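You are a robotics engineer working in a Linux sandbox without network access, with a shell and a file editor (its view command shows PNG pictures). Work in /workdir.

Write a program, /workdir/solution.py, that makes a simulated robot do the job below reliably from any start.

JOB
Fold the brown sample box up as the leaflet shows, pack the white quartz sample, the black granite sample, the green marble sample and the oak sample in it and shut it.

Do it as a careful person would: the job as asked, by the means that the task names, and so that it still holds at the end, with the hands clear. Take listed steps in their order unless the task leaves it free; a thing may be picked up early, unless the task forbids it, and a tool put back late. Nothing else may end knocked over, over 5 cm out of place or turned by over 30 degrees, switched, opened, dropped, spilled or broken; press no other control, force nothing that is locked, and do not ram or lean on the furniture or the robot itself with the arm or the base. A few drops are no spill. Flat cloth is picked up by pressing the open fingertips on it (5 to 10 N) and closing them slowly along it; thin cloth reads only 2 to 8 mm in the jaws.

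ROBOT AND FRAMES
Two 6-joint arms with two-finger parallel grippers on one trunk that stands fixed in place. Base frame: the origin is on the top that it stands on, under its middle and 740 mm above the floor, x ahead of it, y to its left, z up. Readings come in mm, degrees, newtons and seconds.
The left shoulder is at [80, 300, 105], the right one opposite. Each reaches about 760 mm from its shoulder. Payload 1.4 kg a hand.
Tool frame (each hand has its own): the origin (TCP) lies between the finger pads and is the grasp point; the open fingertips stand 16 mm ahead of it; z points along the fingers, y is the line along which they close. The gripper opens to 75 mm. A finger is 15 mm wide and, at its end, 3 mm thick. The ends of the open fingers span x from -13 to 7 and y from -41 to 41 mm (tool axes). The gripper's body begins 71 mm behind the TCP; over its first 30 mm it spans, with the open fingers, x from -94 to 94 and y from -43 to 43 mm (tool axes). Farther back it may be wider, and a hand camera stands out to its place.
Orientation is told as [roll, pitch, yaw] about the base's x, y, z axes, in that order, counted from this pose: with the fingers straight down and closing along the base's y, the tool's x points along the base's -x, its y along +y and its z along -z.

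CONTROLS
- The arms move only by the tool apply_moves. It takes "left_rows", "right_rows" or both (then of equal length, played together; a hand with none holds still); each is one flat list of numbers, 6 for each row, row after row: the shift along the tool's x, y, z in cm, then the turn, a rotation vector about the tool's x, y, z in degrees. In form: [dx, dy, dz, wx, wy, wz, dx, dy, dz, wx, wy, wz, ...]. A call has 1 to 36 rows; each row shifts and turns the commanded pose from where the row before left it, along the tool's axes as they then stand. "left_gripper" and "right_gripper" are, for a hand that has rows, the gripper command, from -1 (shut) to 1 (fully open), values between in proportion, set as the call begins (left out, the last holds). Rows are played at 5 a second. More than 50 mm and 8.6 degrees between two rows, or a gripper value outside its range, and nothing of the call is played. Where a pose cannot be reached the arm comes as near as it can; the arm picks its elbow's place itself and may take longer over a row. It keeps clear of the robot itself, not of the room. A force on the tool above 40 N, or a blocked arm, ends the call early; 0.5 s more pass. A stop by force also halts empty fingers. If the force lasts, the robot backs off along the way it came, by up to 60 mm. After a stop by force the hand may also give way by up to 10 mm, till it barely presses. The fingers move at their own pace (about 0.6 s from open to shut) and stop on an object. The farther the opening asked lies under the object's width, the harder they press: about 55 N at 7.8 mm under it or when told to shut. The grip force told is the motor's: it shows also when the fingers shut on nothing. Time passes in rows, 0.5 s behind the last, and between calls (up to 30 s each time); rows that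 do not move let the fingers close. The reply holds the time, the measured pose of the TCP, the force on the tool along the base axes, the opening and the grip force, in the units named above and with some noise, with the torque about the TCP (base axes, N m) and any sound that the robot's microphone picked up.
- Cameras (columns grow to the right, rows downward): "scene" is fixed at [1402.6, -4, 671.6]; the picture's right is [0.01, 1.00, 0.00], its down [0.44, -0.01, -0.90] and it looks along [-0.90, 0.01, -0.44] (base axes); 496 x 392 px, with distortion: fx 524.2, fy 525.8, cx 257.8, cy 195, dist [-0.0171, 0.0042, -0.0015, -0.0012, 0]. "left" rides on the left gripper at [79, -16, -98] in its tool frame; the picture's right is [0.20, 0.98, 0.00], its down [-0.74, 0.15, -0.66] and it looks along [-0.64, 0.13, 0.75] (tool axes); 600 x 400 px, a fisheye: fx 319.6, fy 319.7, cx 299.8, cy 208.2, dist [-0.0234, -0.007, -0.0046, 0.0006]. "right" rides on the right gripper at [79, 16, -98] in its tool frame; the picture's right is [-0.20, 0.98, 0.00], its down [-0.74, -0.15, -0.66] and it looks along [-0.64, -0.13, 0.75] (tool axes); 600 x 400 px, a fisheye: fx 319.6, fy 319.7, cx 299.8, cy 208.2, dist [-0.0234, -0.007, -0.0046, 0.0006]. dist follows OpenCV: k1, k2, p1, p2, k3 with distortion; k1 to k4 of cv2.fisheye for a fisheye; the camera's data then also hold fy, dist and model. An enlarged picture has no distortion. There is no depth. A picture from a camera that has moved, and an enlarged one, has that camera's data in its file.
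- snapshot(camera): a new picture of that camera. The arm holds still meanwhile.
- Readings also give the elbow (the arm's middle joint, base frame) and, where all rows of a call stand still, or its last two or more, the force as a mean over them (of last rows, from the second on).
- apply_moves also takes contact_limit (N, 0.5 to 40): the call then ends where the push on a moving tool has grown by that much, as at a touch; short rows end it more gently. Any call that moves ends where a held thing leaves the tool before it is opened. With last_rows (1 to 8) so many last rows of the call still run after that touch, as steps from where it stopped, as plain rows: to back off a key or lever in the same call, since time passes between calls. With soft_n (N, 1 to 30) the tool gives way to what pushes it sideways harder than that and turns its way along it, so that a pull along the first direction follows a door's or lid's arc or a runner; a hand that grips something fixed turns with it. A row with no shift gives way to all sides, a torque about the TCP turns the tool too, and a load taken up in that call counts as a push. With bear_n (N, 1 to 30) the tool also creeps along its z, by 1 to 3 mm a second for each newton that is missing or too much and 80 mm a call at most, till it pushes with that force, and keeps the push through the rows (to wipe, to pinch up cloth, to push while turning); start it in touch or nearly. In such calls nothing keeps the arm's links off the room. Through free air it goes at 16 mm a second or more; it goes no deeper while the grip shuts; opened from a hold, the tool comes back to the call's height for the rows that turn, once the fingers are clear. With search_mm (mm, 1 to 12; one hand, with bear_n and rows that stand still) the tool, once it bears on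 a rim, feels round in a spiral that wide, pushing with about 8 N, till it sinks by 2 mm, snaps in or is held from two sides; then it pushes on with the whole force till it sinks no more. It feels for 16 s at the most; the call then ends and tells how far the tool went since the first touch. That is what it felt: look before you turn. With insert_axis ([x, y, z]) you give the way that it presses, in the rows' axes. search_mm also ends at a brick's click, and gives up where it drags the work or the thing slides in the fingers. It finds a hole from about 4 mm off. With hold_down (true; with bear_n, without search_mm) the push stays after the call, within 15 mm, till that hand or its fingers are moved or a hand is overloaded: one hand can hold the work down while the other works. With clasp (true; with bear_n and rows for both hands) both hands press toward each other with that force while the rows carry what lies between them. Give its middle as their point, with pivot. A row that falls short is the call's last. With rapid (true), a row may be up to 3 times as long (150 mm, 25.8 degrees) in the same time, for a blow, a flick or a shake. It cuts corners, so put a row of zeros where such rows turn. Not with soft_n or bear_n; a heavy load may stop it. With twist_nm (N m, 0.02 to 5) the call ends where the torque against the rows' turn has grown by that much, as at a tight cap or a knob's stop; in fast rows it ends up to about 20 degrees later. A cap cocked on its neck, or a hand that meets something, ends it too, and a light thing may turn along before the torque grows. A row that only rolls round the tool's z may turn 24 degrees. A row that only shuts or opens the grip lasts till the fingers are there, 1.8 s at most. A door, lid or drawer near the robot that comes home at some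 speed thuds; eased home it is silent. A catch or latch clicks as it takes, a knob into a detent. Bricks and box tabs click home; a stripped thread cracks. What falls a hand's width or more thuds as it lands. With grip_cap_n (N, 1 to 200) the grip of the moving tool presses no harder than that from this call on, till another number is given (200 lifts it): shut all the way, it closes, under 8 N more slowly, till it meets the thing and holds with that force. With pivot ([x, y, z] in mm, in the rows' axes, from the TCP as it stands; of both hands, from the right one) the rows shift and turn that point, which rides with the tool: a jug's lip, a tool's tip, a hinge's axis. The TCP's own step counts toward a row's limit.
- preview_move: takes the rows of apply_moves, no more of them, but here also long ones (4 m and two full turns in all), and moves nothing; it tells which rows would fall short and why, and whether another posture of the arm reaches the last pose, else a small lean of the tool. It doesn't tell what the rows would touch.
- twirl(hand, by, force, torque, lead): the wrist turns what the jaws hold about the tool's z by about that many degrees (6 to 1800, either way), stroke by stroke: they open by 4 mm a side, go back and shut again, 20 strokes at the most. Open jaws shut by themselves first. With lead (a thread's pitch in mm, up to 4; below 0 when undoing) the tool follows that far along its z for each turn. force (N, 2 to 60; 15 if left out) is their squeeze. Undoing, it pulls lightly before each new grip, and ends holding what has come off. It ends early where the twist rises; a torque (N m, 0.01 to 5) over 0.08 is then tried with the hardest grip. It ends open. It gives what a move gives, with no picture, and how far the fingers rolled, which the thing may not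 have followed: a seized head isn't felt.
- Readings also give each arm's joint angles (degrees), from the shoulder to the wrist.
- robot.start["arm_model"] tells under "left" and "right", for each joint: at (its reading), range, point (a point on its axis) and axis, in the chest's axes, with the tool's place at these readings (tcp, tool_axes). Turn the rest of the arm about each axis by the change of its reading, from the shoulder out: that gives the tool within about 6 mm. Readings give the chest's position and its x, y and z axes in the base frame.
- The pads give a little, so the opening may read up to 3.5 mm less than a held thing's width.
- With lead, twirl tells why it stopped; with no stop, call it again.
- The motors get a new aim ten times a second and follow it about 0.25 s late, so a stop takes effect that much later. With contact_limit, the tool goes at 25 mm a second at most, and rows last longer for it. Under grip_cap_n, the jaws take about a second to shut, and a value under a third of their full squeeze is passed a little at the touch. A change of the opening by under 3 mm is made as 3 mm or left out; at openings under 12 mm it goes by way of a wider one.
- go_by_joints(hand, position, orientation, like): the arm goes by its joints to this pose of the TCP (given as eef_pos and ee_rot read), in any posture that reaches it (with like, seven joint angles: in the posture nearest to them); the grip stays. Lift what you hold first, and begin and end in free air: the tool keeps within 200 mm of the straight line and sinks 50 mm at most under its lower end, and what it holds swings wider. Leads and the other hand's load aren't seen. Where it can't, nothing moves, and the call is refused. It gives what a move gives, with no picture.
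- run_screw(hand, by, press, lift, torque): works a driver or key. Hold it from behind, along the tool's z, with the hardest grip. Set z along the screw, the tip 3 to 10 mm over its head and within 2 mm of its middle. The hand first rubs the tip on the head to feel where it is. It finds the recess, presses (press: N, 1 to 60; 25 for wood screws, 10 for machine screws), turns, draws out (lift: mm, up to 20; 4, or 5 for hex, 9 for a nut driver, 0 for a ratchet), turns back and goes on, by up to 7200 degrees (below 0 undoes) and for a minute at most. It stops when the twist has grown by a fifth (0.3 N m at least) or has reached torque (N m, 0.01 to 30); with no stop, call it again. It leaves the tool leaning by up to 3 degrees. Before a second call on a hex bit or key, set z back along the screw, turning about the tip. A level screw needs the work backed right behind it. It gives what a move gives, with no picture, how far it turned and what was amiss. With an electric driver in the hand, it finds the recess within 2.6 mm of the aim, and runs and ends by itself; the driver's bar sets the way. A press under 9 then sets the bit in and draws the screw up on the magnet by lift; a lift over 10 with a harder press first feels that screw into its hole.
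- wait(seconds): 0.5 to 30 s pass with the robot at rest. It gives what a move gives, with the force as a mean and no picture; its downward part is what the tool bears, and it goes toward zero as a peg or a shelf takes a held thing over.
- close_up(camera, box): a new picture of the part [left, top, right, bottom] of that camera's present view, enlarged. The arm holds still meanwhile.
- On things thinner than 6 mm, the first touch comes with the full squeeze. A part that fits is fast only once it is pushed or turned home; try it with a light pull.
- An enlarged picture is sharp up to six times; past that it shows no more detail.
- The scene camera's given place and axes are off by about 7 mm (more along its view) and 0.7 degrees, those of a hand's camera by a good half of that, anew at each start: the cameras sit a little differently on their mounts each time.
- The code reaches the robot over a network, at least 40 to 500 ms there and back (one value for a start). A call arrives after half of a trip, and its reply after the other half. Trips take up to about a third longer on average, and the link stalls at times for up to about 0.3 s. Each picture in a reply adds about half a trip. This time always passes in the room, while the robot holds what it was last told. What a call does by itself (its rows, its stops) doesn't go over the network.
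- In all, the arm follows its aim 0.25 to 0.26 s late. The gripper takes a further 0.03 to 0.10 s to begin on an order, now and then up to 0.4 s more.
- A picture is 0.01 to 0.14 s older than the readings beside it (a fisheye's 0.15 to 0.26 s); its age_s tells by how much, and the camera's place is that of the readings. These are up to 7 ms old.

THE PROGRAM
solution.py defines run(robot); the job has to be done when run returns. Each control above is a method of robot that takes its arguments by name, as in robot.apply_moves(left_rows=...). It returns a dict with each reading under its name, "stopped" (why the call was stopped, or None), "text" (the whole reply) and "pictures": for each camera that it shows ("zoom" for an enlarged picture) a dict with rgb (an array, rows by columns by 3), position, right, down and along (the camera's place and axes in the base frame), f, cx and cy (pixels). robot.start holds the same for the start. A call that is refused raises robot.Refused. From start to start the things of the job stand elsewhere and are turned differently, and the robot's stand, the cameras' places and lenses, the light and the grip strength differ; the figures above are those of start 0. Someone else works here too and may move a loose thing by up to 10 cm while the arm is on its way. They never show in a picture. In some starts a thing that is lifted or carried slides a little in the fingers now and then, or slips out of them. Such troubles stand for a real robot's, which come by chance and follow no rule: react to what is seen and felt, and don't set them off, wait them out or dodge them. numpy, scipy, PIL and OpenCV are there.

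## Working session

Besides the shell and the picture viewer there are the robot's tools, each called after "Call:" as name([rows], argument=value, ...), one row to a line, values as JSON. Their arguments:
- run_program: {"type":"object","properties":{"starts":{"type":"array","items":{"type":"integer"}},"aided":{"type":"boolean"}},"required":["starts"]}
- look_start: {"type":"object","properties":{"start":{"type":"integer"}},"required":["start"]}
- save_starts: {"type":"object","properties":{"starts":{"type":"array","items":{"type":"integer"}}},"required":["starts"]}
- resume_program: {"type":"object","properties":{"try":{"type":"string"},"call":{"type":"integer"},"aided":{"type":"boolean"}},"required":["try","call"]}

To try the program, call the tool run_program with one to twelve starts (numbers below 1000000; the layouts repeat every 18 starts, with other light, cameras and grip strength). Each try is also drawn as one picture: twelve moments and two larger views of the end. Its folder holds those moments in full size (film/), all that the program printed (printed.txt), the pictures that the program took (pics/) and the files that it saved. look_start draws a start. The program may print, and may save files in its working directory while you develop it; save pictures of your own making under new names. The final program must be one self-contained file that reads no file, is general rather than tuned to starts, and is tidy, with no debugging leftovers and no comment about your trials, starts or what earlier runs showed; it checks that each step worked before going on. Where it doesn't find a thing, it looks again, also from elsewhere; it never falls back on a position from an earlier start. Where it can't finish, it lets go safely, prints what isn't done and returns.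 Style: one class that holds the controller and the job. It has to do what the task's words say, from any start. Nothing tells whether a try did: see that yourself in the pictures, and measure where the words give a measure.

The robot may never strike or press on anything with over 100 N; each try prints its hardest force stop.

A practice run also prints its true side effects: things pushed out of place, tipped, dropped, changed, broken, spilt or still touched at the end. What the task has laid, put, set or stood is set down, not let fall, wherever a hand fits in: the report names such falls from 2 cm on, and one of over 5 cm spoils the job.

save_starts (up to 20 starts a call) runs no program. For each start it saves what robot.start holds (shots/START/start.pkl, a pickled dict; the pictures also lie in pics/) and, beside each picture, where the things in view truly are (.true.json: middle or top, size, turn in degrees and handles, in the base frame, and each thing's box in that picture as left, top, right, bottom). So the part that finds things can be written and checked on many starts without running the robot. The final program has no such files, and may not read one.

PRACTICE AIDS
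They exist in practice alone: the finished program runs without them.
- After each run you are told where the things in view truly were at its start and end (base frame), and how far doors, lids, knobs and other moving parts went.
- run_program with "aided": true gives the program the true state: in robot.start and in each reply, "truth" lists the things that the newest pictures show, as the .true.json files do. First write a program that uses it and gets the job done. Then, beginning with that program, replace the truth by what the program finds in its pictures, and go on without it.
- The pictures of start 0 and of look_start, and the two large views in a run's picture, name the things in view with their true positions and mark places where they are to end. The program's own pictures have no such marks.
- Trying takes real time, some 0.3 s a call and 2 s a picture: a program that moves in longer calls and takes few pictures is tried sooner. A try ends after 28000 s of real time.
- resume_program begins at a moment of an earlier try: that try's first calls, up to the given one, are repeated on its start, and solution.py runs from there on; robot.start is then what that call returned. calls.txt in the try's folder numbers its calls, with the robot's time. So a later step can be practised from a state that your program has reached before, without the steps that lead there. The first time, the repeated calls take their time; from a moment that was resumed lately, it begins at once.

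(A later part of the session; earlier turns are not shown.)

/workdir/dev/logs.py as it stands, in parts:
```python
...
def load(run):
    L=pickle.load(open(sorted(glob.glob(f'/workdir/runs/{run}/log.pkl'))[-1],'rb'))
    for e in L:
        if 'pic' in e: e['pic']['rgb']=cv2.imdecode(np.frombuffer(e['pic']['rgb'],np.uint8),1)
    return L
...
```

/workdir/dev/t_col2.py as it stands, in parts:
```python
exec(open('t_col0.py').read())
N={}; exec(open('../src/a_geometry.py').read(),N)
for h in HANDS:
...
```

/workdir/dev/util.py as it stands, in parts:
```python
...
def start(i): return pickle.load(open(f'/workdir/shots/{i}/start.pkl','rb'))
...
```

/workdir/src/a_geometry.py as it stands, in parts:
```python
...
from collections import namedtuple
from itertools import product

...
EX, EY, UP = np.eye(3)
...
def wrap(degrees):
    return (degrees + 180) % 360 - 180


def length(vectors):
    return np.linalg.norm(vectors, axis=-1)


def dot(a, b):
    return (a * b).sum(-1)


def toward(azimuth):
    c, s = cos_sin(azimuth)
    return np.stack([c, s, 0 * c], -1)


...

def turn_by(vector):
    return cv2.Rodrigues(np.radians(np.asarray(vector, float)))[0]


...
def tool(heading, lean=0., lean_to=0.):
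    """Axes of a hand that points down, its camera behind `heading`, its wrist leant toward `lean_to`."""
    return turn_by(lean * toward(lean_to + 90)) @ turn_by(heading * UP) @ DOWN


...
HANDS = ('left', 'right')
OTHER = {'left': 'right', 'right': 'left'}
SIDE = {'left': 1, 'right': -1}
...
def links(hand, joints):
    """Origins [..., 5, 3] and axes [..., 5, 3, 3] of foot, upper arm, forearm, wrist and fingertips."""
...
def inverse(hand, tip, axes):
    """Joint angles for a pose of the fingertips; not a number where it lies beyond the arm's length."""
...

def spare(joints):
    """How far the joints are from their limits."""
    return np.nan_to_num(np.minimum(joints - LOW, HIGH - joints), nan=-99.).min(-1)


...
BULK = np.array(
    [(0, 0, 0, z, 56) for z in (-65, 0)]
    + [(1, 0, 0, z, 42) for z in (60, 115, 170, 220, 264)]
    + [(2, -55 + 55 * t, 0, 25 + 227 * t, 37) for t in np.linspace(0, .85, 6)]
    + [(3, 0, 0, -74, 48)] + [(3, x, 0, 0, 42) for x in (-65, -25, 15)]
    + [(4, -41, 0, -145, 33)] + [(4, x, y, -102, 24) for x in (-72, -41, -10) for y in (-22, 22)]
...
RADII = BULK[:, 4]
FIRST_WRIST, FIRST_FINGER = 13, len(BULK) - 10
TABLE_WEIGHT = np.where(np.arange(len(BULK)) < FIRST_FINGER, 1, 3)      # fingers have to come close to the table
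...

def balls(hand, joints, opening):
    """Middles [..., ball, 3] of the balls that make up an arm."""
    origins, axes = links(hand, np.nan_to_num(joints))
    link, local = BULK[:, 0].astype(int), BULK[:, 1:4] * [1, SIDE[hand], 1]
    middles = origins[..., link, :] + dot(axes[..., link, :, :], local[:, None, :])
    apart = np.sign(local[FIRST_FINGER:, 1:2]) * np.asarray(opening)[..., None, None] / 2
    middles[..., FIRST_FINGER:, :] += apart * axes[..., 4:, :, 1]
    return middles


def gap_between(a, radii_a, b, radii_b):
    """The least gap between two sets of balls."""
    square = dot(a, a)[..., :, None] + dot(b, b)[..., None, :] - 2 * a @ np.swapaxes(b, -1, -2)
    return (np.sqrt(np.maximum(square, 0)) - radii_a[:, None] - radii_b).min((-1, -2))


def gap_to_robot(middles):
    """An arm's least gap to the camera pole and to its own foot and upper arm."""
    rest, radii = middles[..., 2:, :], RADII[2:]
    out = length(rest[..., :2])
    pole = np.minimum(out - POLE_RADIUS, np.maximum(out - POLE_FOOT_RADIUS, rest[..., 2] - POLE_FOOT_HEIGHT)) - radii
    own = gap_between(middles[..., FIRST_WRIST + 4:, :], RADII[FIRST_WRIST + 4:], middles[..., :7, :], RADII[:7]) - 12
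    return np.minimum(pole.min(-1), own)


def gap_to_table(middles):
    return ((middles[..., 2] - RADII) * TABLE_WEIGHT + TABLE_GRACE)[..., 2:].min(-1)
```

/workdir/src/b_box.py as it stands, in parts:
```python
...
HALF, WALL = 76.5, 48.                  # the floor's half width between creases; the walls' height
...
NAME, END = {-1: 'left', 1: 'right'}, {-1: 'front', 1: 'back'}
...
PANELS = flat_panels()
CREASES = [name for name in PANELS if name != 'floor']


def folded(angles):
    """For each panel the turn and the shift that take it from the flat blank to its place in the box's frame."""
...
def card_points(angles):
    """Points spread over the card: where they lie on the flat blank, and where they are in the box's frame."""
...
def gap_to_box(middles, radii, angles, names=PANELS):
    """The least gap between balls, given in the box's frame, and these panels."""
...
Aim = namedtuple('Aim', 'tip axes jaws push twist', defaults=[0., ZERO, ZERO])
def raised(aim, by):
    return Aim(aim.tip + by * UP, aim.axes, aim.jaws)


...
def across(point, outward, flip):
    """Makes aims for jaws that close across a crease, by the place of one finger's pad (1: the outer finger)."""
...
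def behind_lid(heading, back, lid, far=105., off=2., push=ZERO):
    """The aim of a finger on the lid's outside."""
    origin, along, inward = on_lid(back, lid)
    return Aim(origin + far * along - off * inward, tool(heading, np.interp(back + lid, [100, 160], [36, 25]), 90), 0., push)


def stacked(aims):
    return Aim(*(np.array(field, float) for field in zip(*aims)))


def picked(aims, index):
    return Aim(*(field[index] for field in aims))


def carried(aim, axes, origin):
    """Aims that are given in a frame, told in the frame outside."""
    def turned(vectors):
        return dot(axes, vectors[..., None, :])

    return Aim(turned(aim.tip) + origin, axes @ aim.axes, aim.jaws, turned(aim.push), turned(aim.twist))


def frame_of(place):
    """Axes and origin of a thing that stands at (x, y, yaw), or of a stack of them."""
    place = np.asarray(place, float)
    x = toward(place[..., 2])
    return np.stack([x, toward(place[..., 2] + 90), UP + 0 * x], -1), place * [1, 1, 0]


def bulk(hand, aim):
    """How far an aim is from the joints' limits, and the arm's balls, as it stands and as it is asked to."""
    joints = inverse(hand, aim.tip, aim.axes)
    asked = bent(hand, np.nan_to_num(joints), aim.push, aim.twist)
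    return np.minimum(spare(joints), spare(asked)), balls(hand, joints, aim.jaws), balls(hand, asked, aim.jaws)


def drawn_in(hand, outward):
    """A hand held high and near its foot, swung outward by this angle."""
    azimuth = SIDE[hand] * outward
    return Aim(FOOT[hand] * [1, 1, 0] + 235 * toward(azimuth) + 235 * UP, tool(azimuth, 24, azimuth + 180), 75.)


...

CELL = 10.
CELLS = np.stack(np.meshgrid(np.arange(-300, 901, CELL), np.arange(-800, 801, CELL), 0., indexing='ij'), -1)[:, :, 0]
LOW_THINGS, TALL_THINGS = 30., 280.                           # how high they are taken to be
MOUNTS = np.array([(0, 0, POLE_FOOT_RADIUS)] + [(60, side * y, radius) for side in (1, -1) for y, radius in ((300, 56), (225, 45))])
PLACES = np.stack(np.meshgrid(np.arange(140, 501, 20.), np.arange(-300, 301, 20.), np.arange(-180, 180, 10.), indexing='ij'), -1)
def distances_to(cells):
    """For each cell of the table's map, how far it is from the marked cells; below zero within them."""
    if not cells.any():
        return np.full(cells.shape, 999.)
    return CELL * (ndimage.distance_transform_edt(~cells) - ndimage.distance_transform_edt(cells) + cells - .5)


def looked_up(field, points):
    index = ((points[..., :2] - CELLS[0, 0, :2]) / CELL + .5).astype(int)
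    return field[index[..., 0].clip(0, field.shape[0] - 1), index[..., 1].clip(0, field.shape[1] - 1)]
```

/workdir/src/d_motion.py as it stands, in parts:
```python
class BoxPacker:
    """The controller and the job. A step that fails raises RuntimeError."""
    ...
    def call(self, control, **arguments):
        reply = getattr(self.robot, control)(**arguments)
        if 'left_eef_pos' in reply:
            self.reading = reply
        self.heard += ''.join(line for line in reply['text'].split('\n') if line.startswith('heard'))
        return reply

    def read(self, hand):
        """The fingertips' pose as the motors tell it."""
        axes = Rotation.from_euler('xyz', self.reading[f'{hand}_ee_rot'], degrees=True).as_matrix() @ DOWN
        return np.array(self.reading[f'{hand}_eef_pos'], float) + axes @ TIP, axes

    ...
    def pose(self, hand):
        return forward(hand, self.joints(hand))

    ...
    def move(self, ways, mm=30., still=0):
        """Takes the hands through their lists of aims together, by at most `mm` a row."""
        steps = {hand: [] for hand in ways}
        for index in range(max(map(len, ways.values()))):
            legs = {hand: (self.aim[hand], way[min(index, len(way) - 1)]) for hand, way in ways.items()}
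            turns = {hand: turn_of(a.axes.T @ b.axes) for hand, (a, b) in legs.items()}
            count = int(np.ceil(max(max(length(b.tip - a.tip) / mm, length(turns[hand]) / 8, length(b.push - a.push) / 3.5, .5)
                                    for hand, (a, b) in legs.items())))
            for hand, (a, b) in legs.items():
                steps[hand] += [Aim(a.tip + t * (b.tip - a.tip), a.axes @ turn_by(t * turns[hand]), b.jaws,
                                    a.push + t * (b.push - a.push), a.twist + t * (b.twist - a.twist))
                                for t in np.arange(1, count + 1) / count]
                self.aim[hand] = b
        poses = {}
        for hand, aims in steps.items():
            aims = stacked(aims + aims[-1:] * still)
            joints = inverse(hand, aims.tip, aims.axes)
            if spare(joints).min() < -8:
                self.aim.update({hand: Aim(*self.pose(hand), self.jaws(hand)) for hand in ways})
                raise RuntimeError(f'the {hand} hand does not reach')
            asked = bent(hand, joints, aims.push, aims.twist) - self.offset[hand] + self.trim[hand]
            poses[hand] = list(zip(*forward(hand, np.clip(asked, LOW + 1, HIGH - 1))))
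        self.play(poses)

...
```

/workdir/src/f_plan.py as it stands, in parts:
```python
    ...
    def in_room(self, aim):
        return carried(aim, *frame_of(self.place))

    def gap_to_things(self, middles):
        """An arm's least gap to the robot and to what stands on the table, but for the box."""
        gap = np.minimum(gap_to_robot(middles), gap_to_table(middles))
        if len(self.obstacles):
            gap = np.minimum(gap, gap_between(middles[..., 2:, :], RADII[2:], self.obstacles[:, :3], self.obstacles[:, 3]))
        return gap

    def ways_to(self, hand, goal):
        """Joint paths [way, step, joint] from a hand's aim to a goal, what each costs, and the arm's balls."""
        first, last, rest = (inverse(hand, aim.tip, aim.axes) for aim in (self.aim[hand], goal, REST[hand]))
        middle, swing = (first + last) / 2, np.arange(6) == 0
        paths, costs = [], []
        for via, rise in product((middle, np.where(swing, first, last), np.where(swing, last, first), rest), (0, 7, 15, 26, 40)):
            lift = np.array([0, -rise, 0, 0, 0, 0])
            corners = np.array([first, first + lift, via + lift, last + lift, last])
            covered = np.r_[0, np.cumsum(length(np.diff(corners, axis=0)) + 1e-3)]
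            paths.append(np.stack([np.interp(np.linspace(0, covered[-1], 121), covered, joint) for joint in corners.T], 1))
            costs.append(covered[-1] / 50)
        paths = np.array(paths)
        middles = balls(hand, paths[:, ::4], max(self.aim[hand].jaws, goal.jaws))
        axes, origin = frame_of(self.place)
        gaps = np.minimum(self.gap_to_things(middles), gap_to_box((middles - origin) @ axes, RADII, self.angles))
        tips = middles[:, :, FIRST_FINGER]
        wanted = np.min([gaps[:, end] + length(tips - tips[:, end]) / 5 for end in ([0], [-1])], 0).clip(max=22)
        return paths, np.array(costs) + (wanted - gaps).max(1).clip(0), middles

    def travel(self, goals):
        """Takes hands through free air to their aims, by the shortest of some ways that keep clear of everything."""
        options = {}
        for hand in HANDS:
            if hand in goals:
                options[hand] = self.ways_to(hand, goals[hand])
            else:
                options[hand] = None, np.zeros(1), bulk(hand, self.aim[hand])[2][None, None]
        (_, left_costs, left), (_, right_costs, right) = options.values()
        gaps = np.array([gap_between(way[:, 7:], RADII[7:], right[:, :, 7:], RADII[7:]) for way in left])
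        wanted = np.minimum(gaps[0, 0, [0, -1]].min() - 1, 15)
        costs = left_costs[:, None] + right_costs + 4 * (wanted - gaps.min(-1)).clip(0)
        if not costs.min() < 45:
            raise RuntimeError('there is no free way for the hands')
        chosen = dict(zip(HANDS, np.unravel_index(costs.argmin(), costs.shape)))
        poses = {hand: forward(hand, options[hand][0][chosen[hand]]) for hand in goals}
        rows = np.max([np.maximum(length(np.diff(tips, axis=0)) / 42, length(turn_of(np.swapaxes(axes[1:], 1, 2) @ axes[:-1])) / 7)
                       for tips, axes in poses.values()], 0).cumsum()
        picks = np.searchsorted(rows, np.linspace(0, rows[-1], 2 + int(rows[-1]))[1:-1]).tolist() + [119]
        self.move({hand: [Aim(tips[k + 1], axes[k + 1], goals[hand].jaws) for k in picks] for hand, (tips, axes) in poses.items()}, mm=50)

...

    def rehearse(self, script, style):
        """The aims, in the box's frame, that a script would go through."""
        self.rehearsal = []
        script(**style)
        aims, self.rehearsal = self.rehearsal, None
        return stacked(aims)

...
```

```bash
cd /workdir; python3 - <<'E'
s=open('src/a_geometry.py').read()
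s=s.replace("FIRST_WRIST, FIRST_FINGER = 13, len(BULK) - 10","FIRST_FOREARM, FIRST_WRIST, FIRST_HAND, FIRST_FINGER = 7, 13, 17, len(BULK) - 10")
a=s.index('def balls(hand'); b=s.index('def gap_between')
s=s[:a]+'''def hand_balls(hand, tip, axes, jaws):
    """Middles [..., ball, 3] of the balls that make up a hand."""
    local = BULK[FIRST_HAND:, 1:4] * [1, SIDE[hand], 1]
    apart = np.sign(local * EY) * (np.arange(FIRST_HAND, len(BULK)) >= FIRST_FINGER)[:, None] / 2
    return tip[..., None, :] + (local + apart * np.asarray(jaws)[..., None, None]) @ np.swapaxes(axes, -1, -2)


def balls(hand, joints, jaws):
    """Middles [..., ball, 3] of the balls that make up an arm."""
    origins, axes = links(hand, np.nan_to_num(joints))
    parts = [origins[..., link, None, :] + BULK[BULK[:, 0] == link, 1:4] @ np.swapaxes(axes[..., link, :, :], -1, -2)
             for link in range(4)]
    return np.concatenate(parts + [hand_balls(hand, origins[..., 4, :], axes[..., 4, :, :], jaws)], -2)


'''+s[b:]
s=s.replace("own = gap_between(middles[..., FIRST_WRIST + 4:, :], RADII[FIRST_WRIST + 4:], middles[..., :7, :], RADII[:7]) - 12\n    return np.minimum(pole.min(-1), own)",
"own = gap_between(middles[..., FIRST_HAND:, :], RADII[FIRST_HAND:], middles[..., :FIRST_FOREARM, :], RADII[:FIRST_FOREARM])\n    return np.minimum(pole.min(-1), own - 12)")
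s=s.replace('''def gap_to_robot(middles):''','''def gap_between_arms(a, b):
    return gap_between(a[..., FIRST_FOREARM:, :], RADII[FIRST_FOREARM:], b[..., FIRST_FOREARM:, :], RADII[FIRST_FOREARM:])


def gap_to_robot(middles):''')
s=s.replace("    return np.linalg.norm(vectors, axis=-1)","    return np.sqrt(dot(vectors, vectors))").replace("    return (a * b).sum(-1)","    return np.einsum('...i,...i', a, b)")
open('src/a_geometry.py','w').write(s)
s=open('src/b_box.py').read()
s=s.replace('''def drawn_in(hand, outward):''','''def clear_of_box(aims, angles, first_ball=FIRST_HAND):
    """The least gap between the box and either hand at these aims, leaving out the very fingertips."""
    kept = (np.arange(FIRST_HAND, len(BULK)) >= first_ball) & (BULK[FIRST_HAND:, 3] != -6)
    return np.min([gap_to_box(hand_balls(hand, aims.tip, aims.axes, aims.jaws)[..., kept, :], RADII[FIRST_HAND:][kept], angles)
                   for hand in HANDS], 0)


def presses(points, force, angles):
    """Ways [way, aim] for a hand to hold the card down at one of these points."""
    aims = [Aim(np.array([*point, 2.]), tool(heading, lean, to), 0., -force * UP) for point in points
            for heading in range(0, 360, 60) for lean in (12, 27, 40) for to in range(0, 360, 45)]
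    ways = stacked([stacked([raised(aim, 90), raised(aim, 8), aim]) for aim in aims])
    return picked(ways, clear_of_box(ways, angles)[:, -1] > 4)


def drawn_in(hand, outward):''').replace("def clear_of_box(aims, angles, first_ball=FIRST_HAND):","def clear_of_box(aims, angles):").replace("kept = (np.arange(FIRST_HAND, len(BULK)) >= first_ball) & (BULK[FIRST_HAND:, 3] != -6)","kept = BULK[FIRST_HAND:, 3] != -6")
s+='''

# A step of the job: the manoeuvre, its styles for each hand, the ways to hold the box for it (from the box's angles),
# the angles that it should leave with the least that will do, and up to which Y the card must be clear of the robot.
Step = namedtuple('Step', 'words script styles holds result clear_to sample', defaults=[999., None])
Plan = namedtuple('Plan', 'step angles aims holds')
Choice = namedtuple('Choice', 'room hand style aims hold')
'''
open('src/b_box.py','w').write(s)

s=open('src/f_plan.py').read()
a=s.index('    def gap_to_things'); b=s.index('    def ways_to')
s=s[:a]+'''    def gap_to_things(self, middles):
        """An arm's least gap to the robot and to what stands on the table, but for the box."""
        gaps = [gap_to_robot(middles), gap_to_table(middles)]
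        for field, height in ((self.to_bare_edge, LOW_THINGS), (self.to_tall, TALL_THINGS)):
            aside, above = looked_up(field, middles[..., 2:, :]), middles[..., 2:, 2] - height
            gaps.append((np.hypot(aside.clip(0), above.clip(0)) + np.maximum(aside, above).clip(max=0) - RADII[2:]).min(-1))
        return np.min(gaps, 0)

    def gap_round_box(self, places, angles, clear_to):
        """The box's least gap, at each of these places, to things, to the table's edge and to the robot's mounts."""
        flat, points = card_points(angles)
        axes, origin = frame_of(places)
        placed = origin[:, None] + points @ np.swapaxes(axes, 1, 2)
        borne = (flat[:, 1] < min(clear_to, 130)) | (length(flat[:, :2] - [0, 40]) < 90)
        high = placed[:, (flat[:, 1] < clear_to) | (points[:, 2] > 5), None, :2]
        return np.min([np.where(points[:, 2] < LOW_THINGS + 20, looked_up(self.to_thing, placed), looked_up(self.to_tall, placed)).min(1),
                       looked_up(self.to_bare_edge, placed[:, borne]).min(1),
                       (length(high - MOUNTS[:, :2]) - MOUNTS[:, 2]).min((1, 2), initial=999)], 0)

'''+s[b:]
s=s.replace("gaps = np.array([gap_between(way[:, 7:], RADII[7:], right[:, :, 7:], RADII[7:]) for way in left])","gaps = np.array([gap_between_arms(way, right) for way in left])")
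s=s[:s.index('    def rehearse')]+'''    def rehearse(self, step, angles):
        """The aims [style, aim] that a step's manoeuvre would go through, and the ways to hold the box for it."""
        present, self.angles, aims = self.angles, angles, {}
        for hand, styles in step.styles.items():
            ways = []
            for style in styles:
                self.rehearsal = []
                step.script(*style)
                ways.append(stacked(self.rehearsal))
            aims[hand] = stacked(ways)
        self.angles, self.rehearsal = present, None
        return Plan(step, angles, aims, step.holds and step.holds(angles))

    def room_of(self, hand, ways, place):
        """The room that a hand has along each of these ways in the box's frame, and its balls as asked for."""
        ways = carried(ways, *frame_of(place))
        room = 3 * spare(inverse(hand, ways.tip, ways.axes)).min(-1)
        near = np.flatnonzero(room > -15)
        reach, standing, asked = bulk(hand, picked(ways, near))
        room[near] = np.min([3 * reach, self.gap_to_things(standing), gap_to_robot(asked) + 5], 0).min(-1, initial=AMPLE)
        return room, dict(zip(near, np.stack([standing, asked], 1)))

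    def choose(self, plan, place):
        """The hand, the style and the hold that leave the most room for a step with the box at this place."""
        best = Choice(-15., None, None, None, None)
        for hand, aims in plan.aims.items():
            rooms, bulks = self.room_of(hand, aims, place)
            if plan.holds and rooms.max() > best.room:
                push = max(aims.push[0] * [1, 1, 0], key=length)
                holds = bearing(plan.holds, push)
                hold_rooms, hold_bulks = self.room_of(OTHER[hand], holds, place)
            for style in np.argsort(-rooms)[:3]:
                room, hold = rooms[style], None
                if plan.holds and room > best.room:
                    good = np.flatnonzero(hold_rooms > max(best.room, min(room, hold_rooms.max()) - 20))
                    if not len(good):
                        continue
                    held = np.array([hold_bulks[index][:, -1:] for index in good])
                    tips = bulks[style][1, :, -1]
                    close = np.argsort(length(bulks[style][1, :, FIRST_HAND] - held[:, 1, 0, FIRST_HAND].mean(0)))[:12:2]
                    gaps = np.minimum(gap_between_arms(bulks[style][:, close], held).min((1, 2)), hold_rooms[good])
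                    hold = good[gaps.argmax()]
                    room = min(room, gaps.max(), gap_between_arms(bulks[style], hold_bulks[hold][:, -1:]).min())
                if room > best.room:
                    best = Choice(room, hand, plan.step.styles[hand][style], picked(aims, style), plan.holds and picked(plan.holds, hold))
        return best
'''
s=s.replace("                    tips = bulks[style][1, :, -1]\n","")
open('src/f_plan.py','w').write(s)
s=open('src/b_box.py').read()
s=s.replace('''def drawn_in(hand, outward):''','''def bearing(hold, push):
    """A hold that also bears against the other hand's push, as far as its own pressure lets it."""
    return hold._replace(push=hold.push + push * [1, 1, 0] * hold.push[..., 2:] / 25)


def drawn_in(hand, outward):''').replace("CELL = 10.\n","AMPLE = 40.                                                   # more room than this is no better\nCELL = 10.\n")
open('src/b_box.py','w').write(s)
s=open('src/g_fold.py').read()
s='''
    # -------------------------------------------------------------------------------- working on the box

    def work(self, *aims, mm=30., still=0):
        """Takes the working hand through aims in the box's frame, while the other one holds the box."""
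        if self.rehearsal is not None:
            self.rehearsal += aims
            return
        ways = {self.worker: [self.in_room(aim._replace(tip=aim.tip + self.level * UP)) for aim in aims]}
        if self.holding:
            ways[OTHER[self.worker]] = [bearing(self.holding, aim.push) for aim in ways[self.worker]]
        self.move(ways, mm, still)

    def pause(self, seconds):
        if self.rehearsal is None:
            self.call('wait', seconds=seconds)

    def height_reached(self):
        return 0. if self.rehearsal is not None else self.pose(self.worker)[0][2] - self.level

    def land(self, aim):
        """Sets the working hand down on the table. Its heights then count from where it has felt the table."""
        self.work(raised(aim, 20), raised(aim, 8), raised(aim, 2), raised(aim, -5))
        self.level = self.height_reached()

    def hold_lid(self, angle, force):
        if self.rehearsal is None:
            aim = self.in_room(behind_lid(0, 90, angle, push=-force * UP))
            self.holding = aim._replace(axes=self.holding.axes)
'''+s
s+='''
    def press_lid(self, flip):
        """Presses with one finger on the lid and one on the front wall, which leaves the lid flush."""
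        at = across(-HALF * EY, -EY, flip)
        self.work(at(-2, 100, 24))
        self.work(at(-2, 62, 24), at(-2, WALL + 3, 24), at(-2, WALL + 1, 24, 0, (0, -5)), mm=8)
        self.work(at(-2, 60, 24), at(-2, 100, 24))
'''
open('src/g_fold.py','w').write(s)
E
cat > src/h_job.py <<'E'

    # -------------------------------------------------------------------------------- the job

    def folding_steps(self):
        def both(*choices):
            return {hand: list(product(*choices)) for hand in HANDS}

        flips, steps = both((1, -1)), []
        for sign, name in NAME.items():
            steps.append(Step(f'fold the {name} side up', partial(self.fold_side, sign), flips,
                              partial(presses, [(-25 * sign, 0)], 15), {f'{name} side': (77, 66)}, 130))
        for (sign, name), (end, which) in product(NAME.items(), END.items()):
            steps.append(Step(f'fold the {name} {which} ear in', partial(self.fold_ear, sign, end), flips,
                              partial(presses, [(-35 * sign, -20 * end)], 12), {f'{name} {which} ear': (78, 62) if end < 0 else (95, 84)}, 130))
        on_floor = partial(presses, [(0, 25)], 15)
        steps.append(Step('fold the front wall up', self.raise_front, flips, on_floor, {'front wall': (45, 25)}, 130))
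        steps.append(Step('lock the front wall', self.lock_front, flips, on_floor, LOCKED, 130))
        steps.append(Step('fold the back wall up', self.raise_back, both((1, -1), (20, 35, 50)), None, {'back wall': (38, 25)}))
        on_floor = partial(presses, [(0, -40), (0, -5)], 12)
        for sign, name in NAME.items():
            steps.append(Step(f'bend the {name} wing', partial(self.roll_wing, sign), both((0, 15, 30)), on_floor, {f'{name} lid wing': (70, 55)}))
        steps.append(Step('bend the flap', self.roll_flap, both((1, -1), (0, 20)), on_floor, {'lid flap': (58, 40), 'back wall': (22, -9)}))
        for sign, name in NAME.items():
            steps.append(Step(f'set the {name} wing', partial(self.press_wing, sign), both((0, 90, 180, 270), (0, 15, 25)),
                              lambda angles, sign=sign: presses([(-40 * sign, 112)], 12, {**angles, 'back wall': 0, 'lid': 0}),
                              {f'{name} lid wing': (98, 88), 'back wall': (15, -9)}))
        return steps

    def shutting_steps(self):
        styles = [(heading, to, 90 + to) for heading in range(0, 360, 45) for to in (-60, -90, -120)]
        ajar = {**self.angles, 'back wall': 90, 'lid': 70, 'lid flap': 100}
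        step = Step('shut the lid', self.shut_lid, {'left': styles}, None, {'back wall': (90, 84), 'lid': (88, 80)})
        gaps = clear_of_box(self.rehearse(step, ajar).aims['left'], ajar)[:, 3]
        styles = [style for style, gap in zip(styles, gaps) if gap > 0]
        return [step._replace(styles={hand: styles for hand in HANDS}, holds=lid_lifts),
                Step('press the lid home', self.press_lid, {hand: [(1,), (-1,)] for hand in HANDS}, None, {'lid': (90, 88)})]
E
python3 - <<'E'
s=open('/workdir/src/b_box.py').read()
s=s.replace('''def bearing(hold, push):''','''def lid_lifts(angles):
    """Ways [way, aim] for a finger to get behind the lid and to bring it over till it stands ajar."""
    back, lid = angles['back wall'], min(angles['lid'], 60)
    approach = ((185, 5), (160, 22), (135, 14)) if back + lid < 50 else ((135, 45), (130, 25), (125, 14))
    return stacked([stacked(
        [behind_lid(heading, back, lid, far, off) for far, off in approach]
        + [behind_lid(heading, back + t * (90 - back), lid, 130 - 12 * t, 10 - 8 * t) for t in np.linspace(.2, 1, 5)]
        + [behind_lid(heading, 90, angle, push=-UP * angle / 70) for angle in np.linspace(lid, 70, 7)[1:]]) for heading in (0, 180)])


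def bearing(hold, push):''')
s=s.replace("CREASES = [name for name in PANELS if name != 'floor']\n","""CREASES = [name for name in PANELS if name != 'floor']
LOCKED = {'front wall': (90, 82), 'wall top': (86, -9), 'inner wall': (94, 60),
          **{f'{name} {part}': (90, -9) for name in NAME.values() for part in ('side', 'front ear')}}
""")
open('/workdir/src/b_box.py','w').write(s)
s=open('/workdir/src/a_geometry.py').read()
s=s.replace("from itertools import product","from functools import partial\nfrom itertools import product")
open('/workdir/src/a_geometry.py','w').write(s)
E
cat > dev/off.py <<'E'
# offline: load src, truth maps
import sys,glob,pickle,time; sys.path.insert(0,'/workdir/dev')
from util import truth as _truth
exec(compile(''.join(open(f).read() for f in sorted(glob.glob('/workdir/src/[a-x]_*.py'))),'src','exec'))
np.set_printoptions(precision=1,suppress=True,linewidth=200)
class R0: pass
def packer(n):
    r=R0(); r.start=pickle.load(open(f'/workdir/shots/{n%18}/start.pkl','rb')); d=BoxPacker(r); d.rehearsal=None; d.angles={k:0. for k in CREASES}; return d
def rect(t,size=None):
    B,o=frame_of([*t['centre'][:2],t['yaw']]); p=(CELLS-o)@B; s=size or t['size']; return (abs(p[...,0])<s[0]/2)&(abs(p[...,1])<s[1]/2)
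def truth_map(d,n,free=False):
    T=_truth(n); b=T['brown sample box']; d.place=np.array([*b['centre'][:2],b['yaw']]); d.T=T
    tall=rect(T['box leaflet']) if n in(5,13) else CELLS[...,0]>9999
    thing=tall|rect(T['blue sample tray']) if not free else CELLS[...,0]>9999
    void=(CELLS@toward(-50)>410) if n not in(5,13) and not free else CELLS[...,0]<-90
    d.to_tall,d.to_thing,d.to_bare_edge=distances_to(tall&(not free)),distances_to(thing),distances_to(thing|void)
def plans(d,steps):
    out=[]; a=dict(d.angles)
    for s in steps:
        out.append(d.rehearse(s,a)); a={**a,**{k:v[0] for k,v in s.result.items()}}
    return out,a
E
cat > dev/t_feas.py <<'E'
exec(open('/workdir/dev/off.py').read())
d=packer(0); truth_map(d,0,True); t=time.time(); P,a=plans(d,d.folding_steps()); d.angles=a; P+=plans(d,d.shutting_steps())[0]; print('prep',time.time()-t)
for p in P:
    t=time.time(); pl=(280,-55,74) if p.step.clear_to<200 else (400,-25,145) if 'back wall' not in p.step.words else (400,-43,110); c=d.choose(p,pl)
    print(p.step.words,p.aims['left'].tip.shape,p.holds and p.holds.tip.shape,round(c.room),c.hand,c.style,c.hold and c.hold.axes[-1][:,2],'%.3f'%(time.time()-t),d.gap_round_box(np.array([pl]),p.angles,p.step.clear_to))
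E
python3 dev/t_feas.py
```

```text
prep 0.26156115531921387
fold the left side up (2, 25, 3) (126, 3, 3) 36 right (1,) [-0.5 -0.5 -0.8] 0.010 [70.4]
fold the right side up (2, 25, 3) (96, 3, 3) -2 left (-1,) [ 0.5 -0.  -0.9] 0.011 [98.8]
fold the left front ear in (2, 16, 3) (80, 3, 3) 36 right (-1,) [-0.3 -0.3 -0.9] 0.008 [98.8]
fold the left back ear in (2, 17, 3) (72, 3, 3) 36 right (1,) [-0.5  0.  -0.9] 0.008 [98.8]
fold the right front ear in (2, 16, 3) (58, 3, 3) -15 None None None 0.002 [108.9]
fold the right back ear in (2, 17, 3) (56, 3, 3) 4 left (-1,) [ 0.3  0.3 -0.9] 0.011 [108.9]
fold the front wall up (2, 22, 3) (54, 3, 3) -6 right (1,) [-0.  -0.6 -0.8] 0.007 [108.9]
lock the front wall (2, 31, 3) (54, 3, 3) -15 None None None 0.002 [108.9]
fold the back wall up (6, 20, 3) None 15 left (1, 20) None 0.003 [29.7]
bend the left wing (3, 15, 3) (94, 3, 3) 40 right (0,) [-0.2  0.  -1. ] 0.006 [103.3]
bend the right wing (3, 15, 3) (93, 3, 3) 25 right (15,) [-0.2  0.  -1. ] 0.007 [103.3]
bend the flap (4, 15, 3) (92, 3, 3) 19 right (-1, 0) [-0.2  0.  -1. ] 0.008 [103.3]
set the left wing (12, 8, 3) (70, 3, 3) 39 right (180, 0) [-0.5  0.  -0.9] 0.005 [94.7]
set the right wing (12, 8, 3) (56, 3, 3) 40 right (0, 15) [-0.3  0.3 -0.9] 0.009 [89.2]
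shut the lid (20, 7, 3) (2, 14, 3) 2 left (135, -60, 30) [-0.  -0.4 -0.9] 0.003 [89.2]
press the lid home (2, 6, 3) None -15 None None None 0.002 [246.7]
```

```bash
cd /workdir; cat > dev/t_feas2.py <<'E'
exec(open('/workdir/dev/off.py').read())
d=packer(0); truth_map(d,0,True); P,a=plans(d,d.folding_steps()); d.angles=a; P+=plans(d,d.shutting_steps())[0]
G=PLACES[::2,::2,::2]; pl=G.reshape(-1,3); out={}
for p in P:
    t=time.time(); g=d.gap_round_box(pl,p.angles,p.step.clear_to)
    r=np.array([min(d.choose(p,q).room,x) if x>0 else -15 for q,x in zip(pl,g)]).reshape(G.shape[:3]); out[p.step.words]=r
    print('%-28s'%p.step.words,' '.join('%3d'%v for v in (r>6).sum((0,1))),'%.0fs'%(time.time()-t),flush=True)
print(' '*28,' '.join('%3d'%v for v in G[0,0,:,2]//10))
pickle.dump((G,out),open('/tmp/feas.pkl','wb'))
E
time python3 dev/t_feas2.py
```

```text
fold the left side up         12  15  25  30  41  51  51  15   0   0   0  15  58  63  54  41  30  16 12s
fold the right side up         0   0   0   0   0   2   6   0   0   0   0   0  10   8   0   0   0   0 11s
fold the left front ear in    50  61  55  47  47  47  39   9  15  41  74  79  62  47  27  23  29  41 9s
fold the left back ear in     50  38  18   9  12  30  50  66  63  36  14  11  40  51  52  53  62  65 8s
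fold the right front ear in   12   2   7  36  41  36  44  53  58  48  37  26  23  27  44  60  64  57 8s
fold the right back ear in    10  55  56  48  30  12   9  16  33  48  62  59  51  42  44  37   9   2 8s
fold the front wall up        39  23   4   0   0   0   0   4  23  39  46  25   9  12  12   9  25  46 8s
lock the front wall           55  52  29   2   0   0   2  29  52  55  50  37  23  18  18  23  37  50 10s
fold the back wall up         56  68  62  42  12  12  42  62  68  56  54  63  48  30  30  48  63  54 4s
bend the left wing            37   6   0   0   0   0   0   0   0  25  43  32  12   5  15  52  68  71 6s
bend the right wing           25   0   0   0   0   0   0   0   6  38  73  72  54  15   5  12  32  43 6s
bend the flap                 18   1   0   0   0   0   0   0   1  18  30  33  24   3   3  24  33  30 6s
set the left wing             43  31  24  23  35  52  68  74  74  66  54  52  56  62  65  70  67  51 10s
set the right wing            63  72  73  65  48  35  23  24  30  41  46  69  69  63  60  52  55  54 9s
shut the lid                  30  16   1   0   0   0   0   1  16  30  44  18   0   0   0   0  18  44 8s
press the lid home            94 105 115 121 124 124 121 115 105  94  90  84  87  89  89  87  84  90 5s
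                             -18 -16 -14 -12 -10  -8  -6  -4  -2   0   2   4   6   8  10  12  14  16
real	2m8.663s
user	2m8.000s
sys	0m0.683s
```

```bash
cd /workdir; sed -i 's/for heading in range(0, 360, 60) for lean in (12, 27, 40) for to in range(0, 360, 45)/for heading in range(0, 360, 45) for lean in (12, 26, 38) for to in range(0, 360, 45)/' src/b_box.py; cat > dev/t_why.py <<'E'
exec(open('/workdir/dev/off.py').read())
d=packer(0); truth_map(d,0,True); P,a=plans(d,d.folding_steps()); d.angles=a; P+=plans(d,d.shutting_steps())[0]
def why(p,pl):
    print('==',p.step.words,pl); c=d.choose(p,pl); print(round(c.room),c.hand,c.style,c.hold and c.hold.axes[-1][:,2])
    for h,A in p.aims.items():
        for i,st in enumerate(p.step.styles[h]):
            w=carried(picked(A,i),*frame_of(pl)); r,s,k=bulk(h,w)
            if r.min()<-12: continue
            q=inverse(h,w.tip,w.axes); j=r.argmin()
            print(h,st,'reach %.0f at %d'%(r.min(),j),q[j].round(),'things %.0f at %d'%(d.gap_to_things(s).min(),d.gap_to_things(s).argmin()),'robot %.0f at %d'%(gap_to_robot(k).min()+5,gap_to_robot(k).argmin()), 'table %.0f'%gap_to_table(s).min())
            if c.hold and h==c.hand and st==c.style:
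                hk=bulk(OTHER[h],carried(bearing(c.hold,max(A.push[0]*[1,1,0],key=length)),*frame_of(pl))); print('  hold reach',hk[0],d.gap_to_things(hk[1]),'\n  arms',gap_between_arms(k,hk[2][-1]).round(),'\n  ',gap_between_arms(s,hk[1][-1]).round())
if __name__=='__main__':
  for i in (1,4,5,6,7): why(P[i],(280,-55,74))
  why(P[14],(376,-28,144))
E
python3 dev/t_why.py
```

```text
== fold the right side up (280, -55, 74)
20 left (-1,) [ 0.6 -0.  -0.8]
left (-1,) reach 12 at 24 [-43.  28.  77.  76.   0. -27.] things 41 at 4 robot 144 at 24 table 41
  hold reach [41.9 26.9 24.1] [118.9  39.7  31.7] 
  arms [100. 103. 102. 102. 102. 102.  75.  46.  34.  20.  77. 103. 111. 112.  84.  63.  49.  48.  42.  50.  39.  30.  43.  77.  79.] 
   [ 93.  93.  93.  94.  94.  94.  85.  83.  72.  54.  75.  93. 103. 103.  94.  92.  81.  68.  57.  58.  45.  34.  39.  77.  80.]
right (1,) reach -5 at 15 [  60.   44.   68.   77.   -2. -103.] things 41 at 4 robot 121 at 13 table 41
right (-1,) reach -9 at 15 [51. 52. 55. 82. -4. 67.] things 41 at 4 robot 133 at 9 table 41
== fold the right front ear in (280, -55, 74)
-15 None None None
== fold the right back ear in (280, -55, 74)
24 left (-1,) [ 0.4  0.4 -0.8]
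left (-1,) reach 17 at 16 [-53.  17.  92.  71.   0. -37.] things 55 at 7 robot 59 at 6 table 108
  hold reach [17.4 25.3 25.3] [113.9  31.9  23.9] 
  arms [134. 123. 116. 110. 103.  92.  82.  73.  65.  59.  56.  57.  62.  36.  44.  46.  51.] 
   [130. 103.  97.  90.  83.  75.  67.  60.  53.  48.  46.  46.  49.  26.  33.  37.  48.]
right (1,) reach 7 at 0 [ 75.  38.  61.  81.   0. -89.] things 65 at 6 robot 70 at 5 table 108
right (-1,) reach 6 at 0 [67. 39. 59. 82.  0. 83.] things 80 at 7 robot 84 at 6 table 108
== fold the front wall up (280, -55, 74)
-6 right (1,) [-0.  -0.6 -0.8]
right (1,) reach -2 at 0 [ 30.  50.  43.  90.   3. -44.] things 41 at 4 robot 113 at 21 table 41
  hold reach [27.5 27.5 27.5] [88.7 53.7 40. ] 
  arms [146. 142. 141. 140. 140. 139. 101.  72.  62.  46. 110. 141. 142. 140. 112. 103.  99.  90.  69.  29. 111. 126.] 
   [124. 121. 119. 118. 117. 118. 117. 117. 114.  96. 116. 120. 116. 116. 117. 120. 118.  96.  68.  20. 101. 114.]
== lock the front wall (280, -55, 74)
-15 None None None
right (1,) reach -6 at 0 [ 29.  49.  37.  94.   0. -45.] things 69 at 14 robot 104 at 0 table 69
== shut the lid (376, -28, 144)
-15 None None None
left (135, -60, 30) reach 28 at 6 [-14.  23.  87.  60. -49.  62.] things 55 at 4 robot 212 at 3 table 55
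left (180, -60, 30) reach 26 at 6 [-12.  29.  81.  62. -50.  20.] things 88 at 4 robot 152 at 6 table 88
left (225, -60, 30) reach 26 at 6 [ -9.  32.  83.  62. -50. -20.] things 68 at 4 robot 140 at 6 table 68
left (270, -60, 30) reach 30 at 6 [ -7.  29.  91.  58. -50. -62.] things 43 at 4 robot 188 at 6 table 43
left (315, -60, 30) reach -2 at 3 [ -16.   21.  112.   36.  -49. -120.] things 41 at 4 robot 211 at 6 table 41
```

```bash
cd /workdir; python3 - <<'E'
s=open('src/a_geometry.py').read()
s=s.replace('''def turn_by(vector):
    return cv2.Rodrigues(np.radians(np.asarray(vector, float)))[0]
''','''def turn_by(vectors):
    if np.ndim(vectors) == 1:
        return cv2.Rodrigues(np.radians(vectors))[0]
    return Rotation.from_rotvec(np.radians(vectors).reshape(-1, 3)).as_matrix().reshape(*vectors.shape, 3)
''')
s=s.replace('''def spare(joints):''','''def joints_for(hand, aim):
    """Joint angles for aims. Where its wrist would bend too far, a hand leans toward its foot: more so high up."""
    joints = inverse(hand, aim.tip, aim.axes)
    lean = np.clip(1.3 * np.nan_to_num(joints[..., 3] - 82), 0, np.interp(aim.tip[..., 2], [45, 75], [2, 15]))
    return inverse(hand, aim.tip, turn_by(lean[..., None] * toward(joints[..., 0] - 90)) @ aim.axes)


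def spare(joints):''')
open('src/a_geometry.py','w').write(s)
s=open('src/b_box.py').read()
s=s.replace("joints = inverse(hand, aim.tip, aim.axes)\n    asked","joints = joints_for(hand, aim)\n    asked")
open('src/b_box.py','w').write(s)
s=open('src/d_motion.py').read()
s=s.replace("joints = inverse(hand, aims.tip, aims.axes)","joints = joints_for(hand, aims)")
open('src/d_motion.py','w').write(s)
s=open('src/f_plan.py').read()
s=s.replace("(inverse(hand, aim.tip, aim.axes) for aim in","(joints_for(hand, aim) for aim in")
s=s.replace("room = 3 * spare(inverse(hand, ways.tip, ways.axes)).min(-1)","room = 3 * spare(joints_for(hand, ways)).min(-1)")
s+='''
    def reach_at(self, places, plan):
        """A quick upper bound of the room that a step has at each of these places."""
        axes, origin = frame_of(places[:, None])
        best = np.full(len(places), -99.)
        for hand, aims in plan.aims.items():
            for style in range(len(aims.tip)):
                rooms = np.full(len(places), AMPLE)
                for moment in np.linspace(0, aims.tip.shape[1] - 1, 6).astype(int):
                    left = rooms > best.clip(0)
                    aim = carried(picked(aims, (style, moment)), axes[left, 0], origin[left, 0])
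                    rooms[left] = np.minimum(rooms[left], 3 * spare(joints_for(hand, aim)))
                best = np.maximum(best, np.where(rooms > 0, rooms, -99))
        return best

    def find_place(self, plans):
        """A place for the box that serves the first of these steps, and as many of those after it as can be."""
        places, bounds, shortlists = PLACES.reshape(-1, 3), AMPLE, []
        for plan in plans:
            bounds = np.minimum(bounds, self.gap_round_box(places, plan.angles, plan.step.clear_to))
            places, bounds = places[bounds > 0], bounds[bounds > 0]
            bounds = np.minimum(bounds, self.reach_at(places, plan))
            places, bounds = places[bounds > 0], bounds[bounds > 0]
            if len(places):
                shortlists.append((places, bounds))
            else:
                break
        best = 0, None
        for count, (places, bounds) in reversed(list(enumerate(shortlists, 1))):
            hopes = bounds.clip(max=ENOUGH + 8) - apart(places, self.place) / 100
            for _ in range(60 if count > 1 else 400):
                index = hopes.argmax()
                if hopes[index] < -50:
                    break
                room = bounds[index]
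                for plan in reversed(plans[:count]):
                    room = min(room, self.choose(plan, places[index]).room)
                    if room < 0:
                        break
                if room >= ENOUGH:
                    return places[index]
                best = max(best, (room + count, places[index]), key=lambda option: option[0]) if room > 0 else best
                hopes -= (ENOUGH - room) / 2 * np.exp(-(apart(places, places[index]) / 50) ** 2)
                hopes[index] = -99
        if best[1] is None:
            raise RuntimeError(f'there is no room to {plans[0].step.words}')
        return best[1]
'''
open('src/f_plan.py','w').write(s)
s=open('src/b_box.py').read()
s=s.replace("AMPLE = 40.                                                   # more room than this is no better\n","ENOUGH, AMPLE = 14., 40.                                      # room to plan with; more room than is of any use\n")
s=s.replace('''def bulk(hand, aim):''','''def shift_to(place, start):
    shift = np.asarray(place) - start
    shift[..., 2] = wrap(shift[..., 2])
    return shift


def apart(places, place):
    """How far the box's walls have to go between places."""
    return length(shift_to(places, place) * [1, 1, 2.])


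def bulk(hand, aim):''')
open('src/b_box.py','w').write(s)
E
cat > dev/t_chain.py <<'E'
exec(open('/workdir/dev/off.py').read())
for n in eval('['+sys.argv[1]+']'):
    d=packer(n); truth_map(d,n); P,a=plans(d,d.folding_steps()); d.angles=a; P+=plans(d,d.shutting_steps())[0]; s=f'{n:2d} '; T=0
    for i,p in enumerate(P):
        r=min(d.choose(p,d.place).room,d.gap_round_box(d.place[None],p.angles,p.step.clear_to)[0])
        if r<5:
            t=time.time()
            try: d.place=d.find_place(P[i:8] if i<8 else P[i:])
            except RuntimeError as e: s+=' !!'+p.step.words; continue
            T+=time.time()-t; s+=' (%d,%d,%d)'%tuple(d.place)
        c=d.choose(p,d.place); s+=' %s%d'%(c.hand[0],min(c.room,d.gap_round_box(d.place[None],p.angles,p.step.clear_to)[0]))
    print(s,'%.0fs'%T,flush=True)
E
(python3 dev/t_chain.py '*range(0,9)' > /tmp/c1.txt 2>&1 & OMP_NUM_THREADS=1 python3 dev/t_chain.py '*range(9,18)' > /tmp/c2.txt 2>&1; wait); cat /tmp/c1.txt /tmp/c2.txt
```

```text
 0  (280,-60,-90) l15 r15 l23 l18 r23 (260,-40,50) l23 r14 r23 (240,-140,-10) l21 l21 l37 l19 l37 l21 r18 r37 12s
 1  (220,-60,80) r25 l18 r22 r15 l12 l5 r20 r22 (240,140,-170) r21 r37 r21 r19 r27 r31 l22 l31 9s
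 2  (200,-60,70) r19 l21 r32 r5 (180,-120,40) r23 l14 (260,-40,50) r14 r23 (200,120,-170) r20 r21 r6 r19 r21 r21 l11 l21 20s
Traceback (most recent call last):
  File "/workdir/dev/t_chain.py", line 3, in <module>
    d=packer(n); truth_map(d,n); P,a=plans(d,d.folding_steps()); d.angles=a; P+=plans(d,d.shutting_steps())[0]; s=f'{n:2d} '; T=0
                 ~~~~~~~~~^^^^^
  File "<string>", line 14, in truth_map
KeyError: 'blue sample tray'
 9  (220,-60,80) r25 l18 r22 r15 l18 l5 r20 r22 (240,140,-170) r21 r40 r21 r19 r27 r31 l22 l40 7s
10  (220,-60,70) r25 l21 r25 r7 (260,-40,50) r23 l23 r14 r23 (240,140,-170) r21 r23 r21 r19 r27 r31 l22 l36 11s
11  (200,-80,50) r15 l17 r25 (240,-80,-110) r27 r19 r12 (180,-80,-170) l17 l15 (500,20,120) l17 r17 r17 r17 r17 l17 (280,-140,30) r21 r31 20s
12  (220,-80,70) r17 l17 r17 r11 r17 (300,-60,140) l23 l19 l20 (460,100,140) l22 r23 r23 r15 r23 l20 l18 (460,60,-160) l22 13s
13  (260,-140,90) r12 (240,-200,110) l8 (340,-160,100) r25 (280,-120,50) l19 (200,-120,10) r23 (260,-180,90) l18 r18 r24 (480,-300,40) r23 l23 (320,-160,50) l25 (200,120,170) r21 r18 (340,-100,80) l25 (260,-140,30) r17 r40 39s
14  (200,-80,50) r15 l17 r25 (280,20,-170) r24 l18 r25 (180,-20,-170) l21 l25 (240,140,-170) r21 r40 r21 r19 r27 r31 l22 l40 16s
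15  (200,-80,50) r15 l11 r25 (280,-80,-120) r14 r17 (200,-60,70) l23 r16 r28 (500,280,40) l23 (200,-120,0) l19 l23 l23 l22 (160,60,-140) r31 l18 l31 26s
16  (200,-80,50) r15 l17 r25 (200,-100,-160) r24 (180,-100,60) r23 l17 r14 r26 (500,20,120) l17 r17 r17 r17 r17 l17 (160,0,-160) l18 l25 21s
17  (200,-40,80) r15 l19 r26 r20 l21 l11 r14 r20 (240,140,-170) r21 r31 r21 r19 r27 r31 l22 l31 8s
```

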